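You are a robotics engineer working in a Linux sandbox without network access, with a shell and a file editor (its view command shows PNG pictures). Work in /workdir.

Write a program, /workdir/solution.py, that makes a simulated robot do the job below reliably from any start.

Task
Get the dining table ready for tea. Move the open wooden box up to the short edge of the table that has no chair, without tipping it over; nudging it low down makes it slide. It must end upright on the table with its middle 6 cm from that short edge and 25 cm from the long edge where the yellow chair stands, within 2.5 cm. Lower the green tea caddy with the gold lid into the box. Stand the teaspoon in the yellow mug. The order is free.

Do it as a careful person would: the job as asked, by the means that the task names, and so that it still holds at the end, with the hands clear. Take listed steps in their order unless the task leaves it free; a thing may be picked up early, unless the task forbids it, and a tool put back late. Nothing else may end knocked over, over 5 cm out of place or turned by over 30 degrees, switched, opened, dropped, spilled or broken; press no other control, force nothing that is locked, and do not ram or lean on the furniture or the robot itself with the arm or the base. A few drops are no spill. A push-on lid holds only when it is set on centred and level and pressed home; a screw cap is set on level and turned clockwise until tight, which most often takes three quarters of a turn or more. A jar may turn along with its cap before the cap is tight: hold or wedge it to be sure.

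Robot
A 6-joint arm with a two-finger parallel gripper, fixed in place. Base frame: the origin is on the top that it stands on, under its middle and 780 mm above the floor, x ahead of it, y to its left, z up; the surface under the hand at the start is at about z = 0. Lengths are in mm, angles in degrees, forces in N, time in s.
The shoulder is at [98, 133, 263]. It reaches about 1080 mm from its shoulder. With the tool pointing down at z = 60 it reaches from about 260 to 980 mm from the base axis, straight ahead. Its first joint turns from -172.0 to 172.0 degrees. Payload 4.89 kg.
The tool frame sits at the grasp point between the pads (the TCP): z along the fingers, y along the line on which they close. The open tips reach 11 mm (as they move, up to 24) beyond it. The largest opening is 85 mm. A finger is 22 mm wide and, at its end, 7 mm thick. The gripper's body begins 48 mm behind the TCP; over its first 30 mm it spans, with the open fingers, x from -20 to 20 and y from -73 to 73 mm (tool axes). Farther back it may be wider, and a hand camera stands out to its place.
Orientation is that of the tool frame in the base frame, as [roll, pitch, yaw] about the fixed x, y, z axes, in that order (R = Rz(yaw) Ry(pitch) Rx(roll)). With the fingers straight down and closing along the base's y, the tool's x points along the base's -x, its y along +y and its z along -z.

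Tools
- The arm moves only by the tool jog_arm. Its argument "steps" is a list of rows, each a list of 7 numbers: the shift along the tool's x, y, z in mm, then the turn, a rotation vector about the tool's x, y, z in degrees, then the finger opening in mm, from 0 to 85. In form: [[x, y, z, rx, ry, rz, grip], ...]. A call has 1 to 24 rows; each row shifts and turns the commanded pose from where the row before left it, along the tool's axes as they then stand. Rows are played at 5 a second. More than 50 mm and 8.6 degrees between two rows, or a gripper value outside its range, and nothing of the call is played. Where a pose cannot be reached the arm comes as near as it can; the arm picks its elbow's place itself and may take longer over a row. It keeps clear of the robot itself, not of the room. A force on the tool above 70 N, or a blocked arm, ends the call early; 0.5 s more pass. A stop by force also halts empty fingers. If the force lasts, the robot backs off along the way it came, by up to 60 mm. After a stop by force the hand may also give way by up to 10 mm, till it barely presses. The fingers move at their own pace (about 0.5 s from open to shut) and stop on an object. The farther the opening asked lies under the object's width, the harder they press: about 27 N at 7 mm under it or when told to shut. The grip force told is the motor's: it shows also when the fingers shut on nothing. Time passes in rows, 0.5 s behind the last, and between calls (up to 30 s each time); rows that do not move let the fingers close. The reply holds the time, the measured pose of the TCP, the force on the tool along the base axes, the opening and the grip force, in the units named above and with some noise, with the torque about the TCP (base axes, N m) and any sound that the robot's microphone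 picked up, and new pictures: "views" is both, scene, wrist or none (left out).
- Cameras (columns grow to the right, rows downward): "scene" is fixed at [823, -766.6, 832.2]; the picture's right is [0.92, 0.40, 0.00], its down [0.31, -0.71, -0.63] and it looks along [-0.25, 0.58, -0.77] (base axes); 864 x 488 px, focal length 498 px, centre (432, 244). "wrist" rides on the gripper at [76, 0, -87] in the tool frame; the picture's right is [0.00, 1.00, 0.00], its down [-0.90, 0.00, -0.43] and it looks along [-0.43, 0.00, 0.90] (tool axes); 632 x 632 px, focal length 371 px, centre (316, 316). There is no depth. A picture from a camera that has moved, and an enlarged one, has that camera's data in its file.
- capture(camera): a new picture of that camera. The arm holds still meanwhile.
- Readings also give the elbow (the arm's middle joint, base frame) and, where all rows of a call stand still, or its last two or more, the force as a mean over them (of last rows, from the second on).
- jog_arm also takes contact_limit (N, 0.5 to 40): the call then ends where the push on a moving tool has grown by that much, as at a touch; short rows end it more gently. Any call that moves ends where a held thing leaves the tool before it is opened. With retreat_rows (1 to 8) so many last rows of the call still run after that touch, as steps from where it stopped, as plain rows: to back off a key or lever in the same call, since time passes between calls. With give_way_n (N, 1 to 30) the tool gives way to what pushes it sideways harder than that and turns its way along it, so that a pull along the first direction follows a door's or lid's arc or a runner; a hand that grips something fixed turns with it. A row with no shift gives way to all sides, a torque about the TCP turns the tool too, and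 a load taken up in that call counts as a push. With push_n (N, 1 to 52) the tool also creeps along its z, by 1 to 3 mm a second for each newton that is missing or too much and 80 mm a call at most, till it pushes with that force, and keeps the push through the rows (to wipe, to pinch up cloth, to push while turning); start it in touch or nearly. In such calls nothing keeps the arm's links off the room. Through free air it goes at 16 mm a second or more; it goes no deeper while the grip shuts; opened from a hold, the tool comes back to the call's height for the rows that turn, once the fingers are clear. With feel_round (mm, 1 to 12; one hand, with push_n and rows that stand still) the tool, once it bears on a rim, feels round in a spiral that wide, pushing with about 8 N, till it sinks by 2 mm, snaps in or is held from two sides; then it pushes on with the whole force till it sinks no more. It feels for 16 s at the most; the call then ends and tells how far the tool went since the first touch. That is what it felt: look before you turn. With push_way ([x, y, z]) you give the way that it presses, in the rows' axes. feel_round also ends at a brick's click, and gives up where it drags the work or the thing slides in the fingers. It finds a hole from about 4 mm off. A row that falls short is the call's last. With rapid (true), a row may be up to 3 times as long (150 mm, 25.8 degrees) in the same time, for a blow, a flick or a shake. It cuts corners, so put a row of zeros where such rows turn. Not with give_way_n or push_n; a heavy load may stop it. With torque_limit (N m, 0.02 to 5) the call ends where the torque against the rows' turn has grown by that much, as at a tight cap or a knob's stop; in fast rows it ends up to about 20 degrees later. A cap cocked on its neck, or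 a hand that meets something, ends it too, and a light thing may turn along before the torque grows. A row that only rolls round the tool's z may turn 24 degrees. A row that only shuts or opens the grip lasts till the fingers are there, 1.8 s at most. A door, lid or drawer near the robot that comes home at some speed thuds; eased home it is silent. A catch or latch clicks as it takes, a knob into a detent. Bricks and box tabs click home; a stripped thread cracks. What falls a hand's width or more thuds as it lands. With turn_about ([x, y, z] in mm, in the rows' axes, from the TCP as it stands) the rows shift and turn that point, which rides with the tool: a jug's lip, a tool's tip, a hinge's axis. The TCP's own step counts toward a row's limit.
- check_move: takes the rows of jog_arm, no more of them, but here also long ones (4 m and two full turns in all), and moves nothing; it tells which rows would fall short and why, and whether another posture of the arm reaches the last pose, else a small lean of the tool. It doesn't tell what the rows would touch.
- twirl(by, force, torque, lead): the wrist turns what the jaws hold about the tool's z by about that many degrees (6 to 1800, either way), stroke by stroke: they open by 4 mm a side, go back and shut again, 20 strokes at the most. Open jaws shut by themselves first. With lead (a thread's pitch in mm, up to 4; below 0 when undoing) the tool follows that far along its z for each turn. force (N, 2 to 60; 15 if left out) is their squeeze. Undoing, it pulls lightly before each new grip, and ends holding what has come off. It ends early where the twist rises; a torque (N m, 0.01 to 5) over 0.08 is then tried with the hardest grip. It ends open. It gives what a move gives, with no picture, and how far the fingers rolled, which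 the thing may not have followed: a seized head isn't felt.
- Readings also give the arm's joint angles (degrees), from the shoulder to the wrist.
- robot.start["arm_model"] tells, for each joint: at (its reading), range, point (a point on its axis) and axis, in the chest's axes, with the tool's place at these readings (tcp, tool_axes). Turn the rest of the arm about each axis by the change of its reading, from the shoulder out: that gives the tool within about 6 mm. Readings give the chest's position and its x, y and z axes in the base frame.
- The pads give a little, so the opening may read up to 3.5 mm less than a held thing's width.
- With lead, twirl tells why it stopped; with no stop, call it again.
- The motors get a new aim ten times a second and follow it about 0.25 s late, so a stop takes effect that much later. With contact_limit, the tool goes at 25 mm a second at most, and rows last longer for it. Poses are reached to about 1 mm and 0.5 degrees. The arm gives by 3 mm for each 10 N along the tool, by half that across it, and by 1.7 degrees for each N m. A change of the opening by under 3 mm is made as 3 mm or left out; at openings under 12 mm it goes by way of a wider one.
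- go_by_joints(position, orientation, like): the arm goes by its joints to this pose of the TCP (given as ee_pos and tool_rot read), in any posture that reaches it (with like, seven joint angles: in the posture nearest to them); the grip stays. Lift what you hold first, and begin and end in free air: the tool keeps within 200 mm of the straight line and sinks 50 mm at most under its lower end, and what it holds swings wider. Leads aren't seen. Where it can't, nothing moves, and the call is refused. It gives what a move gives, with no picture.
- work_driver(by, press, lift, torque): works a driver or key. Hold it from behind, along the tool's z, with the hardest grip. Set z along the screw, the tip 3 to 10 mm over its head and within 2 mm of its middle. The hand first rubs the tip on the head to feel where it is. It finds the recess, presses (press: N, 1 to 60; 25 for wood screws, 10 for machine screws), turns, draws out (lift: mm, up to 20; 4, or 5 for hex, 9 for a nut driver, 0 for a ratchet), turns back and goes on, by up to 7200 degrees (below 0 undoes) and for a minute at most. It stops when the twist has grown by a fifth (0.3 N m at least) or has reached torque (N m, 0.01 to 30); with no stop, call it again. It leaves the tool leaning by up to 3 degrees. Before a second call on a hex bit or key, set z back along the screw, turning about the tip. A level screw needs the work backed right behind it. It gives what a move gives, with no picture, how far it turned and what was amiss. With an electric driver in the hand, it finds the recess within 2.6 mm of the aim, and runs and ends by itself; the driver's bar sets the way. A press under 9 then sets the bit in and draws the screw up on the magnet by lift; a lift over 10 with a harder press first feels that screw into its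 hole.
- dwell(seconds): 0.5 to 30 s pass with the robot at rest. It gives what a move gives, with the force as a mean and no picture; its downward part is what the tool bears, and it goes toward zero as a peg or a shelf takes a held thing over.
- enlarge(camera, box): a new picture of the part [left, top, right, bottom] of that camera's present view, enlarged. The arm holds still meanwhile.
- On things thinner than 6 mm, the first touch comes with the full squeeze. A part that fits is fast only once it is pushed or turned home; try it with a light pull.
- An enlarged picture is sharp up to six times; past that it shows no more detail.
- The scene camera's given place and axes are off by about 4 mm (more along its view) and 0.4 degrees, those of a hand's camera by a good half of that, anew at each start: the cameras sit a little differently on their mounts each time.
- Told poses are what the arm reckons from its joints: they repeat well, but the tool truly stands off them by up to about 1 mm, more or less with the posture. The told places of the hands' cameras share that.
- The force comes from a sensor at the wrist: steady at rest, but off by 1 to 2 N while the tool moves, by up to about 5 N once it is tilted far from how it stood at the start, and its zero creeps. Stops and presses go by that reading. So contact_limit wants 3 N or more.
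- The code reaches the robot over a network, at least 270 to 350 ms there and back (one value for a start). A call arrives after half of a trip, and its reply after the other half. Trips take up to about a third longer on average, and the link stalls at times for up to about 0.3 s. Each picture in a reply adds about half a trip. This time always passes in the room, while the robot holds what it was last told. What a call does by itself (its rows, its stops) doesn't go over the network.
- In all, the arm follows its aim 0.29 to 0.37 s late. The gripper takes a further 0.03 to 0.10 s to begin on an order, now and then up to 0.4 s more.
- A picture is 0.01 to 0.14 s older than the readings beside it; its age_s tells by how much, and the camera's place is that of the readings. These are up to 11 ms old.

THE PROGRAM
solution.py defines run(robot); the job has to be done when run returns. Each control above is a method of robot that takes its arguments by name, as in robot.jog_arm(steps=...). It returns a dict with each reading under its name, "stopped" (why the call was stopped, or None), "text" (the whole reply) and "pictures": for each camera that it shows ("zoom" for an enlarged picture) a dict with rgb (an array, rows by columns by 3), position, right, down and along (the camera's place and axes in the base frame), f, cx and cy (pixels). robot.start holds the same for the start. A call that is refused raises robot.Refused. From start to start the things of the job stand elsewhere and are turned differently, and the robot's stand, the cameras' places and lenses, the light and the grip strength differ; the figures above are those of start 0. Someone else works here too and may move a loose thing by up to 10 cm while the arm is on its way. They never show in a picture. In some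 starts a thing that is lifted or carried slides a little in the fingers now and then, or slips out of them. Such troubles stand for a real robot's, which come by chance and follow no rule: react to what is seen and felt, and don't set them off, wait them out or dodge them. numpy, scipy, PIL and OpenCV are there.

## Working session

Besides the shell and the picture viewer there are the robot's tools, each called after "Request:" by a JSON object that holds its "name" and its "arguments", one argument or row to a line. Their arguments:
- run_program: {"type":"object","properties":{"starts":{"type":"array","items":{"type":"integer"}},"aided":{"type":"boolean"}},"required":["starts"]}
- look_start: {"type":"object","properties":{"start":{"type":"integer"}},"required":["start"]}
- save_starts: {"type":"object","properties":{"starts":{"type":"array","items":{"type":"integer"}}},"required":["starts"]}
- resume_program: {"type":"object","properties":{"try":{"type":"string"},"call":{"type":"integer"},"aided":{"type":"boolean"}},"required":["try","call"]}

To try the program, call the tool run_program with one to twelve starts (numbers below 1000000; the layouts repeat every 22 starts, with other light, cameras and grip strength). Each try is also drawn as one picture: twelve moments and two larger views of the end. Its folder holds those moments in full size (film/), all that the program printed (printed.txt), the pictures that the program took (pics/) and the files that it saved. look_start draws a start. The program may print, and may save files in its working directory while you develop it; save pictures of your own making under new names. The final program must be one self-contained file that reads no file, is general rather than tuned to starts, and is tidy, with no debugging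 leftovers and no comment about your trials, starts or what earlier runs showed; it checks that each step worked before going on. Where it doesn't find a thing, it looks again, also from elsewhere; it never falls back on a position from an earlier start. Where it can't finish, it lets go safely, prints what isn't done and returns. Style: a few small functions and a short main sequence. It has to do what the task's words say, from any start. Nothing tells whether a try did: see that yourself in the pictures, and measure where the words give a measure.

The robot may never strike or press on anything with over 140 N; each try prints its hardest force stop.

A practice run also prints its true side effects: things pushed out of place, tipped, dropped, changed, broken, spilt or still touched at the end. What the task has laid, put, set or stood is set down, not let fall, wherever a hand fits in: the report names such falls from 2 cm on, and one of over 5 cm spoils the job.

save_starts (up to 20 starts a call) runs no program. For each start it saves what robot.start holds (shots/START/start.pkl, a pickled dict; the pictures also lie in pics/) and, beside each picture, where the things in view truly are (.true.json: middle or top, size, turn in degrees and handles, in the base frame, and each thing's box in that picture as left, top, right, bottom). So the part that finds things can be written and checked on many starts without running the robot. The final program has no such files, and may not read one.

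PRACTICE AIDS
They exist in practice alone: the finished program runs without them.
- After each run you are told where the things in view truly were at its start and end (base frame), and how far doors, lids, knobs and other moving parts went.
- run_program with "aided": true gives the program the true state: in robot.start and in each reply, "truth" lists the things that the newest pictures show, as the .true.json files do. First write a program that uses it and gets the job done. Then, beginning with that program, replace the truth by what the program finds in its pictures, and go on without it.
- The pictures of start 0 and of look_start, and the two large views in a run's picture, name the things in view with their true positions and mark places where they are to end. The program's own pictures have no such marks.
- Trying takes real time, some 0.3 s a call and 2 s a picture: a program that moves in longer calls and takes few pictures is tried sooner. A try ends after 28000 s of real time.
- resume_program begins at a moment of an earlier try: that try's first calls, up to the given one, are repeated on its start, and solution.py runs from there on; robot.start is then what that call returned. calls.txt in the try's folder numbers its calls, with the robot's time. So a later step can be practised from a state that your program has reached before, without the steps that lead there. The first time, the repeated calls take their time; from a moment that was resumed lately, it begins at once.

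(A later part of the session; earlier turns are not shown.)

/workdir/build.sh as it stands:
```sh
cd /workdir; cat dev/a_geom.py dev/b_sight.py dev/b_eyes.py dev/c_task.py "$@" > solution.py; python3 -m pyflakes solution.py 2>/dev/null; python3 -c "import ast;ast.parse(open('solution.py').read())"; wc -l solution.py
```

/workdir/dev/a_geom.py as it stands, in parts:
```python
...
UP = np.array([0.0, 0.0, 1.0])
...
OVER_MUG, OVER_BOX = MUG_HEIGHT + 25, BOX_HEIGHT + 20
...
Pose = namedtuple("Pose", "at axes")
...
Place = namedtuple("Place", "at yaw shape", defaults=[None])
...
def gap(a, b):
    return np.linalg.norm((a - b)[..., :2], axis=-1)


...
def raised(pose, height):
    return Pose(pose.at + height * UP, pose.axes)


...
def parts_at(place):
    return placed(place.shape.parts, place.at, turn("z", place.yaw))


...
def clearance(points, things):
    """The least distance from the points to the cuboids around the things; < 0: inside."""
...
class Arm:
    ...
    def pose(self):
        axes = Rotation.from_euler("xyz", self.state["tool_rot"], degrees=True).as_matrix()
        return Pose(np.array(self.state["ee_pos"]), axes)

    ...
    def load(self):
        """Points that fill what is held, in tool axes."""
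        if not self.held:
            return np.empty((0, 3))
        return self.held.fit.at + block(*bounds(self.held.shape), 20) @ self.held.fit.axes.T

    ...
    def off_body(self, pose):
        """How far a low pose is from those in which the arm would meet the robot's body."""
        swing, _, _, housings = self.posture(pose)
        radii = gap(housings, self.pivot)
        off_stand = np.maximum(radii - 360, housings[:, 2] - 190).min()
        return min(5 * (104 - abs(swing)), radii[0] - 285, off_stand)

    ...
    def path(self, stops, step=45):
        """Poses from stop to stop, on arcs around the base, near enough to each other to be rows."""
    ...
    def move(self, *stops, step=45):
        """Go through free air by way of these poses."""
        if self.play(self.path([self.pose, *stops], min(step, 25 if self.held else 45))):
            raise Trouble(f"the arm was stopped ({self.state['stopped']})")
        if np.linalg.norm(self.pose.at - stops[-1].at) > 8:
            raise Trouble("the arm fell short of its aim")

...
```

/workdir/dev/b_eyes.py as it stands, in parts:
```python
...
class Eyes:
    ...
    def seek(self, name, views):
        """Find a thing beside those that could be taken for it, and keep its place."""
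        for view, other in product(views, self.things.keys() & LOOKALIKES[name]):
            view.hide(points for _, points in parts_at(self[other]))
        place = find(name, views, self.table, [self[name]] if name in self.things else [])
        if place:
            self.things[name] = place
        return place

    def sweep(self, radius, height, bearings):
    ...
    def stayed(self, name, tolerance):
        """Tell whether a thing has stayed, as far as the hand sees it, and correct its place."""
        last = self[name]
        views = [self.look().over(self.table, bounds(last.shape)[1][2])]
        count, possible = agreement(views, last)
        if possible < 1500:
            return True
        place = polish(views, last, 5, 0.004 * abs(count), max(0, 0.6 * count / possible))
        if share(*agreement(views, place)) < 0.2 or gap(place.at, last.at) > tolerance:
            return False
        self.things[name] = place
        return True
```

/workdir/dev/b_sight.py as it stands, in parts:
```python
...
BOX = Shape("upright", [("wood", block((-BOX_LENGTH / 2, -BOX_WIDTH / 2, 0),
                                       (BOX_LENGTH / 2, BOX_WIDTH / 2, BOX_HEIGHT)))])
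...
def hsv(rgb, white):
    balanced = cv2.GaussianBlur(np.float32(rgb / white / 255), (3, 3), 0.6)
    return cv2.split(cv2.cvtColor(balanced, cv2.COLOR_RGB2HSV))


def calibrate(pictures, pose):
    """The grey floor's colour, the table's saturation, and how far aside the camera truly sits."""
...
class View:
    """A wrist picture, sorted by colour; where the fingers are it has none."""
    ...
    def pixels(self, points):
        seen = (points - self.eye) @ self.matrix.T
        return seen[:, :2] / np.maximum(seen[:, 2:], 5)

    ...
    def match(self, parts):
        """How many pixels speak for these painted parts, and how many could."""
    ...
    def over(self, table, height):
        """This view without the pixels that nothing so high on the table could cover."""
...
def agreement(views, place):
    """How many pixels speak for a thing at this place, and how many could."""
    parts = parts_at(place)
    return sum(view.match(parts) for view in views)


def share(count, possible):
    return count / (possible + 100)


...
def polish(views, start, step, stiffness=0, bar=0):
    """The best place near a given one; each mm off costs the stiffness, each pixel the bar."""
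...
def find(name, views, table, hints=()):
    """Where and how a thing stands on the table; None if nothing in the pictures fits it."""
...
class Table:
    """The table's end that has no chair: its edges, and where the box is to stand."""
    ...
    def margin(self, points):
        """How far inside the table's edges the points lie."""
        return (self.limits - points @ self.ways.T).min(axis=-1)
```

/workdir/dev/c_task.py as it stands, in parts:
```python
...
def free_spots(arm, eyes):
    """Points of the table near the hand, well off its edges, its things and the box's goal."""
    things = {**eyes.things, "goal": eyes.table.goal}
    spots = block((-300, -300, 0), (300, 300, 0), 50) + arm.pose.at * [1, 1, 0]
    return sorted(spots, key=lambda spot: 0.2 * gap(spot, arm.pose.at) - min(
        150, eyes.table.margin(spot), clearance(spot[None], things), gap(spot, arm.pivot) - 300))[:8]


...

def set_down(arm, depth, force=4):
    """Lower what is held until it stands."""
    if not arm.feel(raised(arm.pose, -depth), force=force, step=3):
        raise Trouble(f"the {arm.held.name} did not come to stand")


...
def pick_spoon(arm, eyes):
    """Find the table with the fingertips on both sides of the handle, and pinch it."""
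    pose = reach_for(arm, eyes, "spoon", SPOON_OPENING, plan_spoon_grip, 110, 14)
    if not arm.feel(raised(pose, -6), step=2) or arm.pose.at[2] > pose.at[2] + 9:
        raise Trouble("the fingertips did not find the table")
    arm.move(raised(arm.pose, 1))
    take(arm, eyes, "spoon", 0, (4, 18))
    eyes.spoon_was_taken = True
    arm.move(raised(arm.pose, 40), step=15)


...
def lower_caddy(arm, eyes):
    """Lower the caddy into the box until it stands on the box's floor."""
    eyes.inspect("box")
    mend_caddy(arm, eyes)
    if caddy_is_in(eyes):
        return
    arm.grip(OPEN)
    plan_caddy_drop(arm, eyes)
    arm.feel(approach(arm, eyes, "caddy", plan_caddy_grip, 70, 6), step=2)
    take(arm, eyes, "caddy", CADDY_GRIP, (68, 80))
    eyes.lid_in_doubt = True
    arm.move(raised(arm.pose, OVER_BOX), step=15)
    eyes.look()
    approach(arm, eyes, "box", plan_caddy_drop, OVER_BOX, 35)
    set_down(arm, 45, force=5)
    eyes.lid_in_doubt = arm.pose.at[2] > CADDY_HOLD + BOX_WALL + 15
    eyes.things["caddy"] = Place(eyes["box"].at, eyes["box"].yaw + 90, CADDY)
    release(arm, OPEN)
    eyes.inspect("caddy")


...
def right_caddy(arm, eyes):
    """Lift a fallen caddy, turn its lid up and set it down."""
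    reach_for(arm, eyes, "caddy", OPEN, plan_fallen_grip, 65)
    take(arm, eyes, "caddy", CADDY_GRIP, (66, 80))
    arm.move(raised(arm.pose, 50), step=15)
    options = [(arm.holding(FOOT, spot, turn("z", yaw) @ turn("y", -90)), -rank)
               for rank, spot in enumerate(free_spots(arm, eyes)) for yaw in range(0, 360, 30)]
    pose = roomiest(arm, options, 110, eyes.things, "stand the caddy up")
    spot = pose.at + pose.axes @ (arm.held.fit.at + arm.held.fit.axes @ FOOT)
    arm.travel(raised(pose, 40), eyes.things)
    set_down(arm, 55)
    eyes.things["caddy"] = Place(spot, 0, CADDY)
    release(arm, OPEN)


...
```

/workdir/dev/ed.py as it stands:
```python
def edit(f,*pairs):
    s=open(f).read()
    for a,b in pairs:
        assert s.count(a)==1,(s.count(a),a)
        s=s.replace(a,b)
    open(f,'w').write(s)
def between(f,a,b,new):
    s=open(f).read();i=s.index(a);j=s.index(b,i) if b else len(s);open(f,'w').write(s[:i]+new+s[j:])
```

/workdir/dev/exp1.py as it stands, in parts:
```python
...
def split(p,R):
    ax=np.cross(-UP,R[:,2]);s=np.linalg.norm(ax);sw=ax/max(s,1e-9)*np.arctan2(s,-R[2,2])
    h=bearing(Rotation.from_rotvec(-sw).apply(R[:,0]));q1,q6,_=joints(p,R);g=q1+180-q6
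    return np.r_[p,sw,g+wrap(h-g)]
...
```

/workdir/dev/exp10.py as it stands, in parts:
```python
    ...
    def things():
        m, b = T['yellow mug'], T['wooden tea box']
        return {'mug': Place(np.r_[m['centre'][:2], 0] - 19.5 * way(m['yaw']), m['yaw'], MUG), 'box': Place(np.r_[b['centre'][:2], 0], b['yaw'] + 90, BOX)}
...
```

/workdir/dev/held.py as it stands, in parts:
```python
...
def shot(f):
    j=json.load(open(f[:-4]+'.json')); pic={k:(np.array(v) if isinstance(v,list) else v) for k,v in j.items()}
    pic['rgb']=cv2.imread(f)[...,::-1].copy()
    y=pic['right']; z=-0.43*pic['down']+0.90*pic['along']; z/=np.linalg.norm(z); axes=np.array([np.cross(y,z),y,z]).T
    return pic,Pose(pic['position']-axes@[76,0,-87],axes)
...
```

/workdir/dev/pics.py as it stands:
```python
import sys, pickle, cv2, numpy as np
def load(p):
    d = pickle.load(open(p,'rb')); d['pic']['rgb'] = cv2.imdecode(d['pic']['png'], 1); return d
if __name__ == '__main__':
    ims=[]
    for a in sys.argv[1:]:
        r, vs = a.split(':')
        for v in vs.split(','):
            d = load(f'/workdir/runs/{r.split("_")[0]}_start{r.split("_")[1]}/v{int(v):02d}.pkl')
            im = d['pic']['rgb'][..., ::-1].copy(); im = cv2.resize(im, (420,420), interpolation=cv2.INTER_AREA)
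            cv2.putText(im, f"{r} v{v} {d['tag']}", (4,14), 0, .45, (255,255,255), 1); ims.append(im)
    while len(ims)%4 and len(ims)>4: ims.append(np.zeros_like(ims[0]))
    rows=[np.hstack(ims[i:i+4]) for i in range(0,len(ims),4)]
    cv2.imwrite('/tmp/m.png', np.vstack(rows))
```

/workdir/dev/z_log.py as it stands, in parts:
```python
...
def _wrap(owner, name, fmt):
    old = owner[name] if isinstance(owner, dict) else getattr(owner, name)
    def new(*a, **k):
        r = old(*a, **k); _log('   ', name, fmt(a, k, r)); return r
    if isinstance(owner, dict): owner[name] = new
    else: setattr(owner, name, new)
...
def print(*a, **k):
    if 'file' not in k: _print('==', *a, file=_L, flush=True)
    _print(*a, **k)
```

View /tmp/m.png

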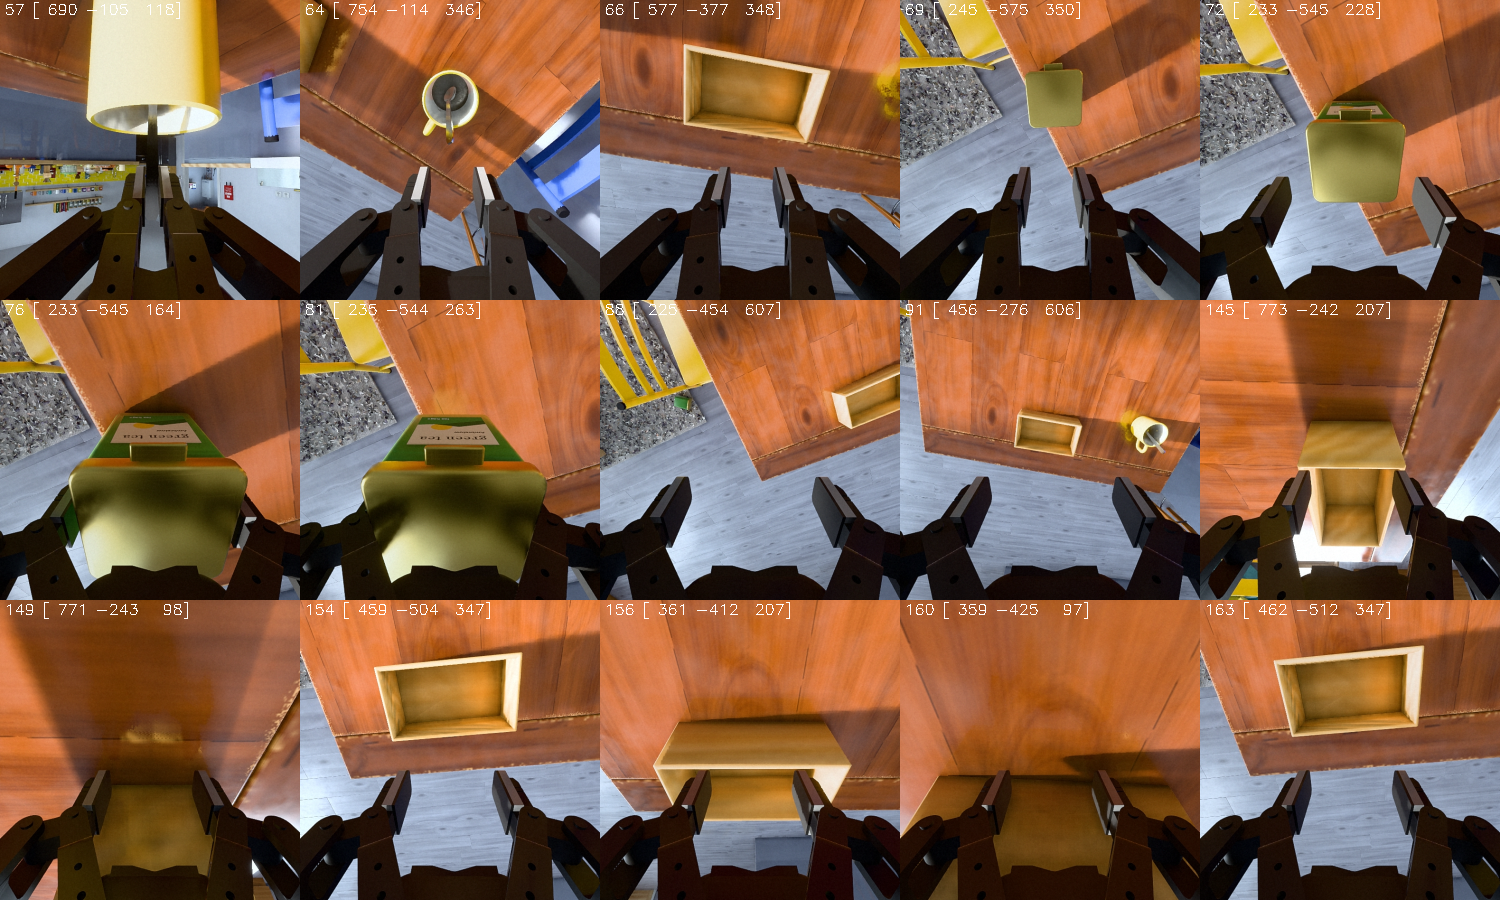

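```bash
cd /workdir && sed -n 111,175p runs/051_start4020/calls.txt | tr '\n' ';'; echo; cat > dev/blk.py <<'E'
exec(open('dev/held.py').read().split("if __name__")[0])
R='runs/051_start4020/pics/%03d_wrist.png'
S=[shot(R%n) for n in (2,5,7,10,12)]; cal=calibrate([s[0] for s in S],S[-1][1]); print(cal)
V=[View(*s,85,cal) for s in S]; T=Table(V,np.array([0,0,263.]))
print('goal',T.goal.at,T.goal.yaw,'caddy margin',T.margin(np.array([264,-613,0.])))
last=None
for n in (142,145,149,154,156,160,163,165,171,173,178,180,186,188):
    pic,tool=shot(R%n); v=View(pic,tool,60,cal)
    if tool.at[2]>240:
        last=find('box',[v],T,[last] if last else []); print(n,tool.at.round(),'find',last and (last.at.round(1),round(last.yaw,1)))
    else:
        views=[v.over(T,85)]; count,possible=agreement(views,last)
        place=polish(views,last,5,0.004*abs(count),max(0,0.6*count/possible))
        print(n,tool.at.round(),'stayed',round(count),round(possible),round(share(*agreement(views,place)),2),place.at.round(1),round(place.yaw,1))
        if share(*agreement(views,place))>=0.2 and gap(place.at,last.at)<(15 if tool.at[2]>80 else 7): last=place
E
python dev/blk.py
```

```text
111 261.4 s jog_arm;112 261.8 s capture;113 265.7 s jog_arm;114 266.1 s capture;115 268.3 s jog_arm;116 273.2 s jog_arm;117 273.5 s capture;118 275.7 s jog_arm;119 281.2 s jog_arm;120 281.6 s capture;121 291.3 s jog_arm;122 293.7 s jog_arm;123 297.9 s jog_arm;124 298.2 s capture;125 301.2 s jog_arm;126 301.6 s capture;127 303.6 s jog_arm;128 309.2 s jog_arm;129 309.6 s capture;130 311.7 s jog_arm;131 314.1 s jog_arm;132 314.4 s capture;133 317.3 s jog_arm;134 317.6 s capture;135 319.8 s jog_arm;136 322.7 s jog_arm;137 324.1 s jog_arm;138 326.5 s jog_arm;139 326.9 s capture;140 329.8 s jog_arm;141 330.1 s capture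;142 332.3 s jog_arm;143 335.3 s jog_arm;144 336.6 s jog_arm;145 339.1 s jog_arm;146 339.4 s capture;147 342.3 s jog_arm;148 342.7 s capture;149 344.9 s jog_arm;150 347.8 s jog_arm;151 349.2 s jog_arm;152 351.6 s jog_arm;153 352.0 s capture;154 354.9 s jog_arm;155 355.3 s capture;156 357.4 s jog_arm;157 362.9 s jog_arm;158 363.3 s capture;159 365.4 s jog_arm;160 367.8 s jog_arm;161 368.2 s capture;162 371.1 s jog_arm;163 371.5 s capture;164 373.6 s jog_arm;165 379.1 s jog_arm;166 379.5 s capture;167 381.6 s jog_arm;168 384.0 s jog_arm;169 384.4 s capture;170 386.5 s jog_arm;171 387.9 s jog_arm;172 389.4 s jog_arm;173 392.9 s jog_arm;174 393.2 s capture;175 396.6 s jog_arm;
(array([0.90989011, 0.97582418, 1.11428571]), np.float32(0.7440777), np.float64(-1.498626002324574))
goal [ 569.12198739 -626.1983834     0.        ] -136.80000000000004 caddy margin 44.6105588174062
142 [ 638. -421.  261.] find (array([ 615.6, -401. ,    0. ]), np.float64(44.5))
145 [ 705. -309.  143.] stayed 42753 47669 0.94 [ 611.9 -401.5    0. ] 44.3
149 [ 703. -310.   33.] stayed 23614 23645 0.99 [ 612.3 -400.9    0. ] 44.5
154 [ 505. -565.  260.] find (array([ 486.6, -542.8,    0. ]), np.float64(43.0))
156 [ 427. -482.  143.] stayed 31726 60432 0.6 [ 495.6 -550.6    0. ] 46.8
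160 [ 430. -490.   33.] stayed 4533 22968 0.47 [ 520.5 -576.5    0. ] 47.1
163 [ 509. -572.  260.] find (array([ 486.9, -542.6,    0. ]), np.float64(43.3))
165 [ 428. -482.  143.] stayed 31028 60919 0.6 [ 496.4 -551.5    0. ] 47.0
171 [ 513. -576.  259.] find (array([ 487.1, -542.7,    0. ]), np.float64(43.2))
173 [ 428. -482.  143.] stayed 31265 60982 0.61 [ 496.3 -552.3    0. ] 45.7
178 [ 513. -575.  260.] find (array([ 487. , -543.1,    0. ]), np.float64(43.2))
180 [ 429. -482.  143.] stayed 32205 60668 0.6 [ 494.6 -550.4    0. ] 45.7
186 [ 513. -576.  260.] find (array([ 486.8, -543.1,    0. ]), np.float64(43.2))
188 [ 427. -482.  144.] stayed 32400 60125 0.61 [ 496.  -550.7    0. ] 47.1
```

```bash
cd /workdir && cat > dev/blk2.py <<'E'
exec(open('dev/held.py').read().split("if __name__")[0])
R='runs/051_start4020/pics/%03d_wrist.png'
S=[shot(R%n) for n in (2,5,7,10,12)]; cal=calibrate([s[0] for s in S],S[-1][1])
pal=np.array([[40,40,200],[120,200,240],[0,220,220],[0,180,0],[220,60,0],[200,255,255],[128,128,128]],np.float32)
ims=[];cl=[]
for n in (156,160):
    pic,tool=shot(R%n); v=View(pic,tool,60,cal); im=pic['rgb'][...,::-1].copy()
    c=np.uint8(np.tensordot(v.colours,pal,(0,0)))
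    for i in (im,c): cv2.polylines(i,[cv2.convexHull(np.int32(v.pixels(parts_at(Place(np.array([488,-542,0.]),43,BOX))[0][1])))],True,(255,0,255),1)
    ims+=[cv2.resize(im,(380,380),interpolation=cv2.INTER_AREA),cv2.resize(c,(380,380),interpolation=cv2.INTER_AREA)]
    h,s,val=hsv(pic['rgb'],cal[0])
    print(n,[(r,round(float(h[r,316]))) for r in range(100,520,30)])
cv2.imwrite('/tmp/m.png',np.hstack(ims))
E
python dev/blk2.py; cat > dev/st.py <<'E'
import glob,re,numpy as np
# corrections made by stayed, against the truth
import pickle
exec(open('dev/held.py').read().split("if __name__")[0])
names={'box':'wooden tea box','caddy':'green tea caddy','mug':'yellow mug','spoon':'teaspoon'}
out={k:[] for k in names}
for run in sorted(glob.glob('runs/039*')+glob.glob('runs/04[01]*')):
    try: L=open(run+'/log.txt').read().splitlines()
    except: continue
    for a,b in zip(L,L[1:]):
        m=re.match(r'v(\d+) stayed (\w+)',a); k=re.match(r'\s+stayed (\w+) \[\s*(\S+)\s+(\S+?)\s*\]',b)
        if m and k and k[1]=='True':
            d=pickle.load(open(f'{run}/v{m[1]}.pkl','rb')); t=np.array(d['truth'][names[m[2]]]['centre'][:2]); before=d['known'][m[2]][0][:2]; after=np.array([float(k[2]),float(k[3])])
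            out[m[2]].append((np.linalg.norm(before-t),np.linalg.norm(after-t),np.linalg.norm(after-before),bool(d['held']),d['pose'][0][2]))
for k,v in out.items():
    v=np.array(v)
    for held in (0,1):
        w=v[v[:,3]==held]
        if len(w): print(k,'held' if held else '',len(w),*[f"{n} {np.percentile(w[:,i],[50,90,100]).round(1)}" for i,n in enumerate(('before','after','change'))])
E
python dev/st.py
```

```text
156 [(100, 24), (130, 23), (160, 22), (190, 22), (220, 26), (250, 28), (280, 30), (310, 31), (340, 33), (370, 34), (400, 33), (430, 33), (460, 34), (490, 163)]
160 [(100, 23), (130, 22), (160, 23), (190, 22), (220, 25), (250, 22), (280, 25), (310, 25), (340, 27), (370, 29), (400, 28), (430, 27), (460, 30), (490, 31)]
box  136 before [2.6 4.4 6.5] after [2.6 4.7 6.4] change [1.7 4.1 7.9]
box held 74 before [2.6 4.5 6. ] after [ 2.6  5.1 11.9] change [1.3 3.4 7. ]
caddy  89 before [2.3 3.7 6.8] after [2.7 5.3 9.1] change [1.5 3.5 8.3]
mug held 72 before [19.5 21.7 23. ] after [18.9 21.7 23.7] change [1.  1.8 2.8]
spoon  90 before [2.3 4.8 8. ] after [2.  3.5 5.9] change [1.1 5.  7.5]
```

View /tmp/m.png

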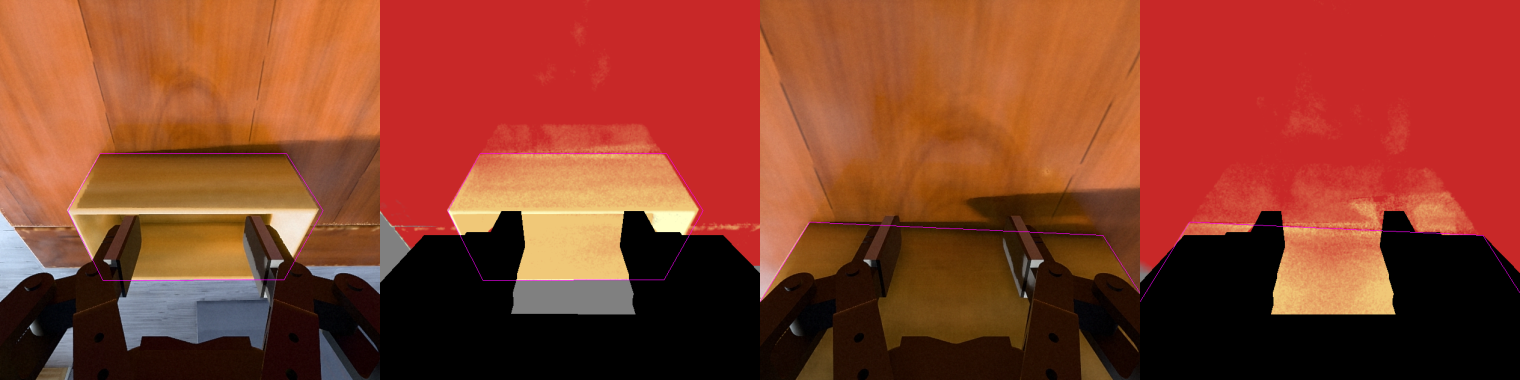

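```bash
cd /workdir && cat > solution.py <<'E'
def run(robot):
    print(robot.start["text"][:900])
    for _ in range(2):
        r = robot.capture(camera="wrist")
        print([(t["name"], t.get("centre"), t.get("tilt")) for t in r.get("truth", []) if "caddy" in t["name"]])
    robot.capture(camera="scene")
E
cat > dev/marg.py <<'E'
import json,glob,numpy as np
for s in range(22):
    f=glob.glob(f'shots/{s}/pics/*scene*.true.json')+glob.glob(f'shots/{s}/*scene*.true.json')
    if not f: continue
    d=json.load(open(f[0])); d=d if isinstance(d,list) else d.get('things',d)
    T={t['name']:t for t in d}
    if 'yellow mug' not in T: print(s,'no mug'); continue
    g=np.array(T['yellow mug']['centre'][:2])+[-249.6,-490.4]
    a=np.radians(-46.5); out=np.array([np.cos(a),np.sin(a)]); ch=np.array([np.sin(a),-np.cos(a)])
    print(s,*[f"{n.split()[-1]} short {60-(np.array(T[n]['centre'][:2])-g)@out:.0f} long {250-(np.array(T[n]['centre'][:2])-g)@ch:.0f};" for n in ('green tea caddy','teaspoon','wooden tea box','yellow mug') if n in T])
E
python dev/marg.py
```

```text
0 caddy short 331 long 334; teaspoon short 59 long 580; box short 115 long 288; mug short 244 long 769;
1 caddy short 294 long 170; teaspoon short 252 long 403; box short 84 long 356; mug short 244 long 769;
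2 caddy short 235 long 172; teaspoon short 82 long 573; box short 77 long 353; mug short 244 long 769;
3 caddy short 282 long 100; teaspoon short 244 long 462; box short 137 long 182; mug short 244 long 769;
4 caddy short 236 long 88; teaspoon short 56 long 638; box short 176 long 388; mug short 244 long 769;
5 caddy short 150 long 84; teaspoon short 112 long 525; box short 287 long 334; mug short 244 long 769;
6 caddy short 307 long 40; teaspoon short 138 long 456; box short 189 long 179; mug short 244 long 769;
7 caddy short 264 long 92; teaspoon short 185 long 554; box short 74 long 326; mug short 244 long 769;
8 caddy short 313 long 241; teaspoon short 86 long 825; box short 165 long 471; mug short 244 long 769;
9 caddy short 233 long 84; teaspoon short 376 long 482; box short 224 long 255; mug short 244 long 769;
10 caddy short 296 long 71; teaspoon short 217 long 540; box short 77 long 388; mug short 244 long 769;
11 caddy short 371 long 301; teaspoon short 71 long 482; box short 252 long 454; mug short 244 long 769;
12 caddy short 410 long 299; teaspoon short 88 long 730; box short 96 long 420; mug short 244 long 769;
13 caddy short 237 long 141; teaspoon short 314 long 507; box short 101 long 152; mug short 244 long 769;
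14 caddy short 94 long 85; teaspoon short 421 long 598; box short 299 long 342; mug short 244 long 769;
15 caddy short 304 long 59; teaspoon short 38 long 580; box short 365 long 458; mug short 244 long 769;
16 caddy short 273 long 41; teaspoon short 366 long 525; box short 185 long 443; mug short 244 long 769;
17 caddy short 236 long 46; teaspoon short 337 long 444; box short 40 long 483; mug short 244 long 769;
18 caddy short 394 long 310; teaspoon short 179 long 514; box short 164 long 239; mug short 244 long 769;
19 caddy short 240 long 308; teaspoon short 260 long 446; box short 113 long 327; mug short 244 long 769;
20 caddy short 146 long 51; teaspoon short 109 long 612; box short 356 long 419; mug short 244 long 769;
21 caddy short 284 long 39; teaspoon short 234 long 543; box short 41 long 492; mug short 244 long 769;
```

Request:
{"name": "resume_program", "arguments": {
  "try": "051_start4020",
  "call": 64,
  "aided": true
}}

```text
start 4020: the program ran to its end; ended at 147 s after 3 calls; force stops 0; side effects: none; picture: runs/052_start4020/film.png
truly, at the start (base frame, mm): wooden tea box middle [616.0, -400.0, 43.0], turned -45.0 degrees; dining table top [293.0, 4.0, 0.0], turned -47.0 degrees; green tea caddy middle [264.0, -613.0, 48.0], turned -159.0 degrees; teaspoon middle [551.0, -212.0, 6.0], turned 32.0 degrees; yellow mug middle [812.0, -133.0, 46.0], turned -45.0 degrees; green tea caddy lid middle [263.0, -613.0, 100.0], turned to -0.0 degrees (shut 0.0, open 110.0)
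truly, at the end (base frame, mm): wooden tea box middle [616.0, -400.0, 43.0], turned -45.0 degrees; teaspoon middle [818.0, -125.0, 67.0], turned 116.0 degrees; yellow mug middle [812.0, -133.0, 46.0], turned -45.0 degrees
truly, parts that move: green tea caddy lid turns from 0 (shut) to 110 (open) degrees: -0 at the start, -0 to 1 on the way, 1 at the end
clock: 145.2
ee_pos: [390.2, -571.4, 178.1]
tool_rot: [-179.7, -0.1, 118.3]
contact_force: [-0.1, 0.1, 0.1]
wrist_torque: [-0.01, -0.03, 0.01]
grip_width: 60.5
finger_force: 0.1
joint angles: [-71.6, 30.4, 0.0, 91.8, 122.2, 90.3, -9.9]
elbow: [135.1, -202.1, 629.0]
joints allow a turn about the tool's z of: [180.0, -160.0]
chest position: [0.0, 0.1, 263.0]
chest axes: [[1.0, 0.0, 0.0], [0.0, 1.0, 0.0], [0.0, 0.0, 1.0]]
heard: thud
stopped in row 8: the held thing left the tool; the commanded pose is now the measured one
[('green tea caddy', [-91.0, -882.0, -716.0], 88)]
[('green tea caddy', [-159.0, -847.0, -731.0], 89)]
```

```bash
cd /workdir && cp final_v3.py solution.py; for r in runs/0[23]* runs/04*; do if [ -f $r/log.txt ] && grep -q "caddy slipped" $r/log.txt; then echo "--- $r"; grep -B2 -A9 "caddy slipped" $r/log.txt | grep -E "caddy|!!" | grep -v "find\|Trouble" | sed -e 's/\[lid.*//' | cut -c1-150 | head -8; fi; done
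```

```text
--- runs/031_start59
   !! heard: thud [ 390. -420.  180.] [180.   0. 164.] [-66.  16.   0. 114. 130.  90. -51.] aim [ 390. -421.  180.] [ 0. -0. -1.] [-0.96  0.27 -0.  ]
v44 survey<persist 323 [ 251 -526  520] 85.3 [caddy [392.0, -555.0, 37.0] y97.0 t89]
--- runs/031_start74
   !! heard: thud, click [ 345. -411.  209.] [180.  -0. 151.] [-71.   9.   0. 117. 126.  90. -42.] aim [ 345. -410.  210.] [-0.    0.01 -1.  ] [-0.87 
v23 survey<persist 159 [ 251 -527  520] 85.0 [caddy [461.0, -309.0, 37.0] y-116.0 t89]
v43 stayed caddy<persist 308 [ 430 -241   74] 85.0
v44 survey<persist 321 [ 250 -526  520] 85.0 [caddy [446.0, -250.0, 48.0] y-153.0 t0]
   !! heard: thud [ 344. -412.  223.] [180.  -0. 151.] [-71.   8.   0. 116. 124.  90. -42.] aim [ 345. -411.  210.] [-0.  0. -1.] [-0.87  0.48  0.  ]
   !! heard: click [ 344. -412.  223.] [180.  -0. 151.] [-71.   8.   0. 116. 124.  90. -42.] aim [ 344. -412.  223.] [-0.  0. -1.] [-0.87  0.48  0.  ]
v62 survey<persist 446 [ 252 -527  520] 84.6 [box [655.0, -329.0, 43.0] y-43.0 t0] [caddy [562.0, -239.0, 37.0] y-121.0 t89]
v116 lower_caddy<persist 893 [ 572 -234  179] 75.7 [caddy [572.0, -232.0, 152.0] y-180.0 t1] 
--- runs/039_start82
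v16 lower_caddy<persist 104 [ 263 -613  177] 75.7 [caddy [284.0, -641.0, 85.0] y-162.0 t34] 
v17 survey<persist 114 [ 251 -526  520] 85.0 [caddy [337.0, -581.0, 48.0] y-129.0 t0] 
v28 lower_caddy<persist 192 [ 335 -581  176] 75.7 [caddy [337.0, -581.0, 150.0] y-129.0 t0] 
   !! heard: click [ 504. -496.  179.] [-180.   -0.  138.] [-60.  31.   0.  90. 121.  90. -17.] aim [ 614. -399.  182.] [ 0.  0. -1.] [-0.7   0.71  0.
v29 survey<persist 203 [ 252 -526  521] 85.0 [caddy [368.0, -491.0, 41.0] y-121.0 t84]
--- runs/040_start88
v16 lower_caddy<persist 114 [ 475 -333  176] 75.5 [caddy [473.0, -334.0, 151.0] y128.0 t0] 
   !! heard: thud [ 548. -442.  180.] [-180.   -0.   97.] [-54.  30.   0.  92. 122.  90.  29.] aim [ 587. -518.  182.] [ 0.  0. -1.] [-0.71  0.71  0. 
v17 survey<persist 125 [ 252 -526  521] 85.1 [caddy [464.0, -435.0, 48.0] y137.0 t0]
--- runs/041_start110
v28 lower_caddy<persist 219 [ 442 -355  175] 74.9 [caddy [445.0, -353.0, 150.0] y128.0 t0] 
   !! heard: thud [ 531. -453.  179.] [-180.   -0.   95.] [-56.  30.   0.  93. 122.  90.  29.] aim [ 591. -522.  182.] [ 0.  0. -1.] [-0.71  0.71  0. 
v29 survey<persist 230 [ 252 -526  520] 85.1 [caddy [509.0, -411.0, 48.0] y177.0 t0]
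```

```bash
cd /workdir && cat > dev/sp.py <<'E'
import glob,re,pickle,numpy as np
a=np.radians(-46.5); out=np.array([np.cos(a),np.sin(a)])
for run in sorted(glob.glob('runs/03*')+glob.glob('runs/04[01]*')):
    try: L=open(run+'/log.txt').read().splitlines()
    except: continue
    for i,l in enumerate(L):
        if 'spoon slipped' in l:
            try:
                b=[x for x in L[:i] if re.match(r'v\d+',x)][-1].split()[0]; n=[x for x in L[i:] if re.match(r'v\d+',x)][4].split()[0]
                B,N=(pickle.load(open(f'{run}/{v}.pkl','rb'))['truth'] for v in (b,n))
            except Exception as e: continue
            g=np.array(B['yellow mug']['centre'][:2])+[-249.6,-490.4]
            p,q=(np.array(T['teaspoon']['centre']) for T in (B,N))
            print(run[5:],'margin',round(60-(p[:2]-g)@out),'->',round(60-(q[:2]-g)@out),'moved',round(np.linalg.norm(p-q)),'z',q[2],end=' | ')
E
python dev/sp.py
```

```text
030_start59 margin 108 -> 96 moved 179 z 6.0 | 031_start72 margin 185 -> 185 moved 3 z 6.0 | 037_start42 margin 160 -> 153 moved 7 z 6.0 | 037_start46 margin 81 -> 147 moved 67 z 6.0 | 037_start59 margin 50 -> 71 moved 82 z 6.0 | 037_start59 margin 71 -> 68 moved 3 z 6.0 | 037_start74 margin 84 -> 83 moved 12 z 6.0 | 037_start9 margin 376 -> 370 moved 6 z 6.0 | 039_start76 margin 217 -> 195 moved 35 z 6.0 | 040_start90 margin 251 -> 205 moved 287 z 4.0 | 040_start98 margin 217 -> 187 moved 35 z 6.0 | 041_start101 margin 314 -> 320 moved 9 z 6.0 | 041_start109 margin 163 -> 160 moved 4 z 6.0 | 
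```

```bash
cd /workdir && cat > /tmp/e.py <<'E'
import sys; sys.path.insert(0,'dev')
from ed import edit
edit('dev/b_eyes.py',
('''        """Tell whether a thing has stayed, as far as the hand sees it, and correct its place."""''',
 '''        """Tell whether a thing has stayed, as far as the hand sees it."""'''),
('''        self.things[name] = place
        return True
''','''        if name == "spoon":     # so far it was seen from high up only
            self.things[name] = place
        return True
'''))
edit('dev/c_task.py',
('''        150, eyes.table.margin(spot), clearance(spot[None], things), gap(spot, arm.pivot) - 300))[:8]''',
 '''        150, eyes.table.margin(spot) - 40, clearance(spot[None], things), gap(spot, arm.pivot) - 300))[:8]'''),
('''def set_down(arm, depth, force=4):''',
'''def lift(arm, eyes, height):
    """Lift what is held a little, and bring it away from the table's edge, where a slip would lose it."""
    def is_free(end):
        room = arm.room(arm.path([low, end, raised(end, 100)], 25), eyes.things)
        return room > min(20, arm.room([low], eyes.things) - 1) and arm.off_body(end) > 2

    low = raised(arm.pose, height)
    spots = free_spots(arm, eyes) if eyes.table.margin(low.at) < 170 else []
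    ends = [Pose(spot + low.at[2] * UP, low.axes) for spot in spots]
    arm.move(low, next(filter(is_free, ends), low), step=15)


def set_down(arm, depth, force=4):'''),
('''    eyes.spoon_was_taken = True
    arm.move(raised(arm.pose, 40), step=15)
''','''    eyes.spoon_was_taken = True
    lift(arm, eyes, 40)
'''),
('''    arm.move(raised(arm.pose, OVER_BOX), step=15)
''','''    lift(arm, eyes, 15)
    arm.move(raised(arm.pose, OVER_BOX - 15), step=15)
'''),
('''    arm.move(raised(arm.pose, 50), step=15)
''','''    lift(arm, eyes, 50)
'''))
E
python /tmp/e.py && cat >> dev/z_log.py <<'E'
_wrap(globals(), 'lift', lambda a, k, r: f"{a[0].held.name} from {a[0].held.origin.at.round()} m{a[1].table.margin(a[0].held.origin.at):.0f} to {a[0].pose.at.round()} m{a[1].table.margin(a[0].pose.at):.0f}")
E
sh build.sh dev/z_log.py; cat dev/res.py | head -40
```

```text
1180 solution.py
import sys, glob, pickle, numpy as np
for run in sorted(glob.glob('/workdir/runs/' + sys.argv[1]), key=lambda r: int(r.split('start')[-1])):
    files = sorted(glob.glob(run + '/v*.pkl'), key=lambda f: int(f.split('/v')[-1][:-4]))
    a, b = (pickle.load(open(f, 'rb'))['truth'] for f in (files[2], files[-1]))
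    c = lambda T, n: np.array(T[n]['centre'])
    mark = c(a, 'yellow mug')[:2] + [-233, -489]; box = c(b, 'wooden tea box')[:2]
    tr = [l[12:50].strip() for l in open(run + '/log.txt') if l.startswith('== Trouble')]
    print(run.split('start')[-1], 'mark %.0f words %.0f' % (np.hypot(*(box - mark)), np.hypot(*(box - mark - [-16.6, -1.4]))), 'caddy', c(b, 'green tea caddy')[2], 'spoon', c(b, 'teaspoon')[2], 'views', len(files), tr[:6])
```

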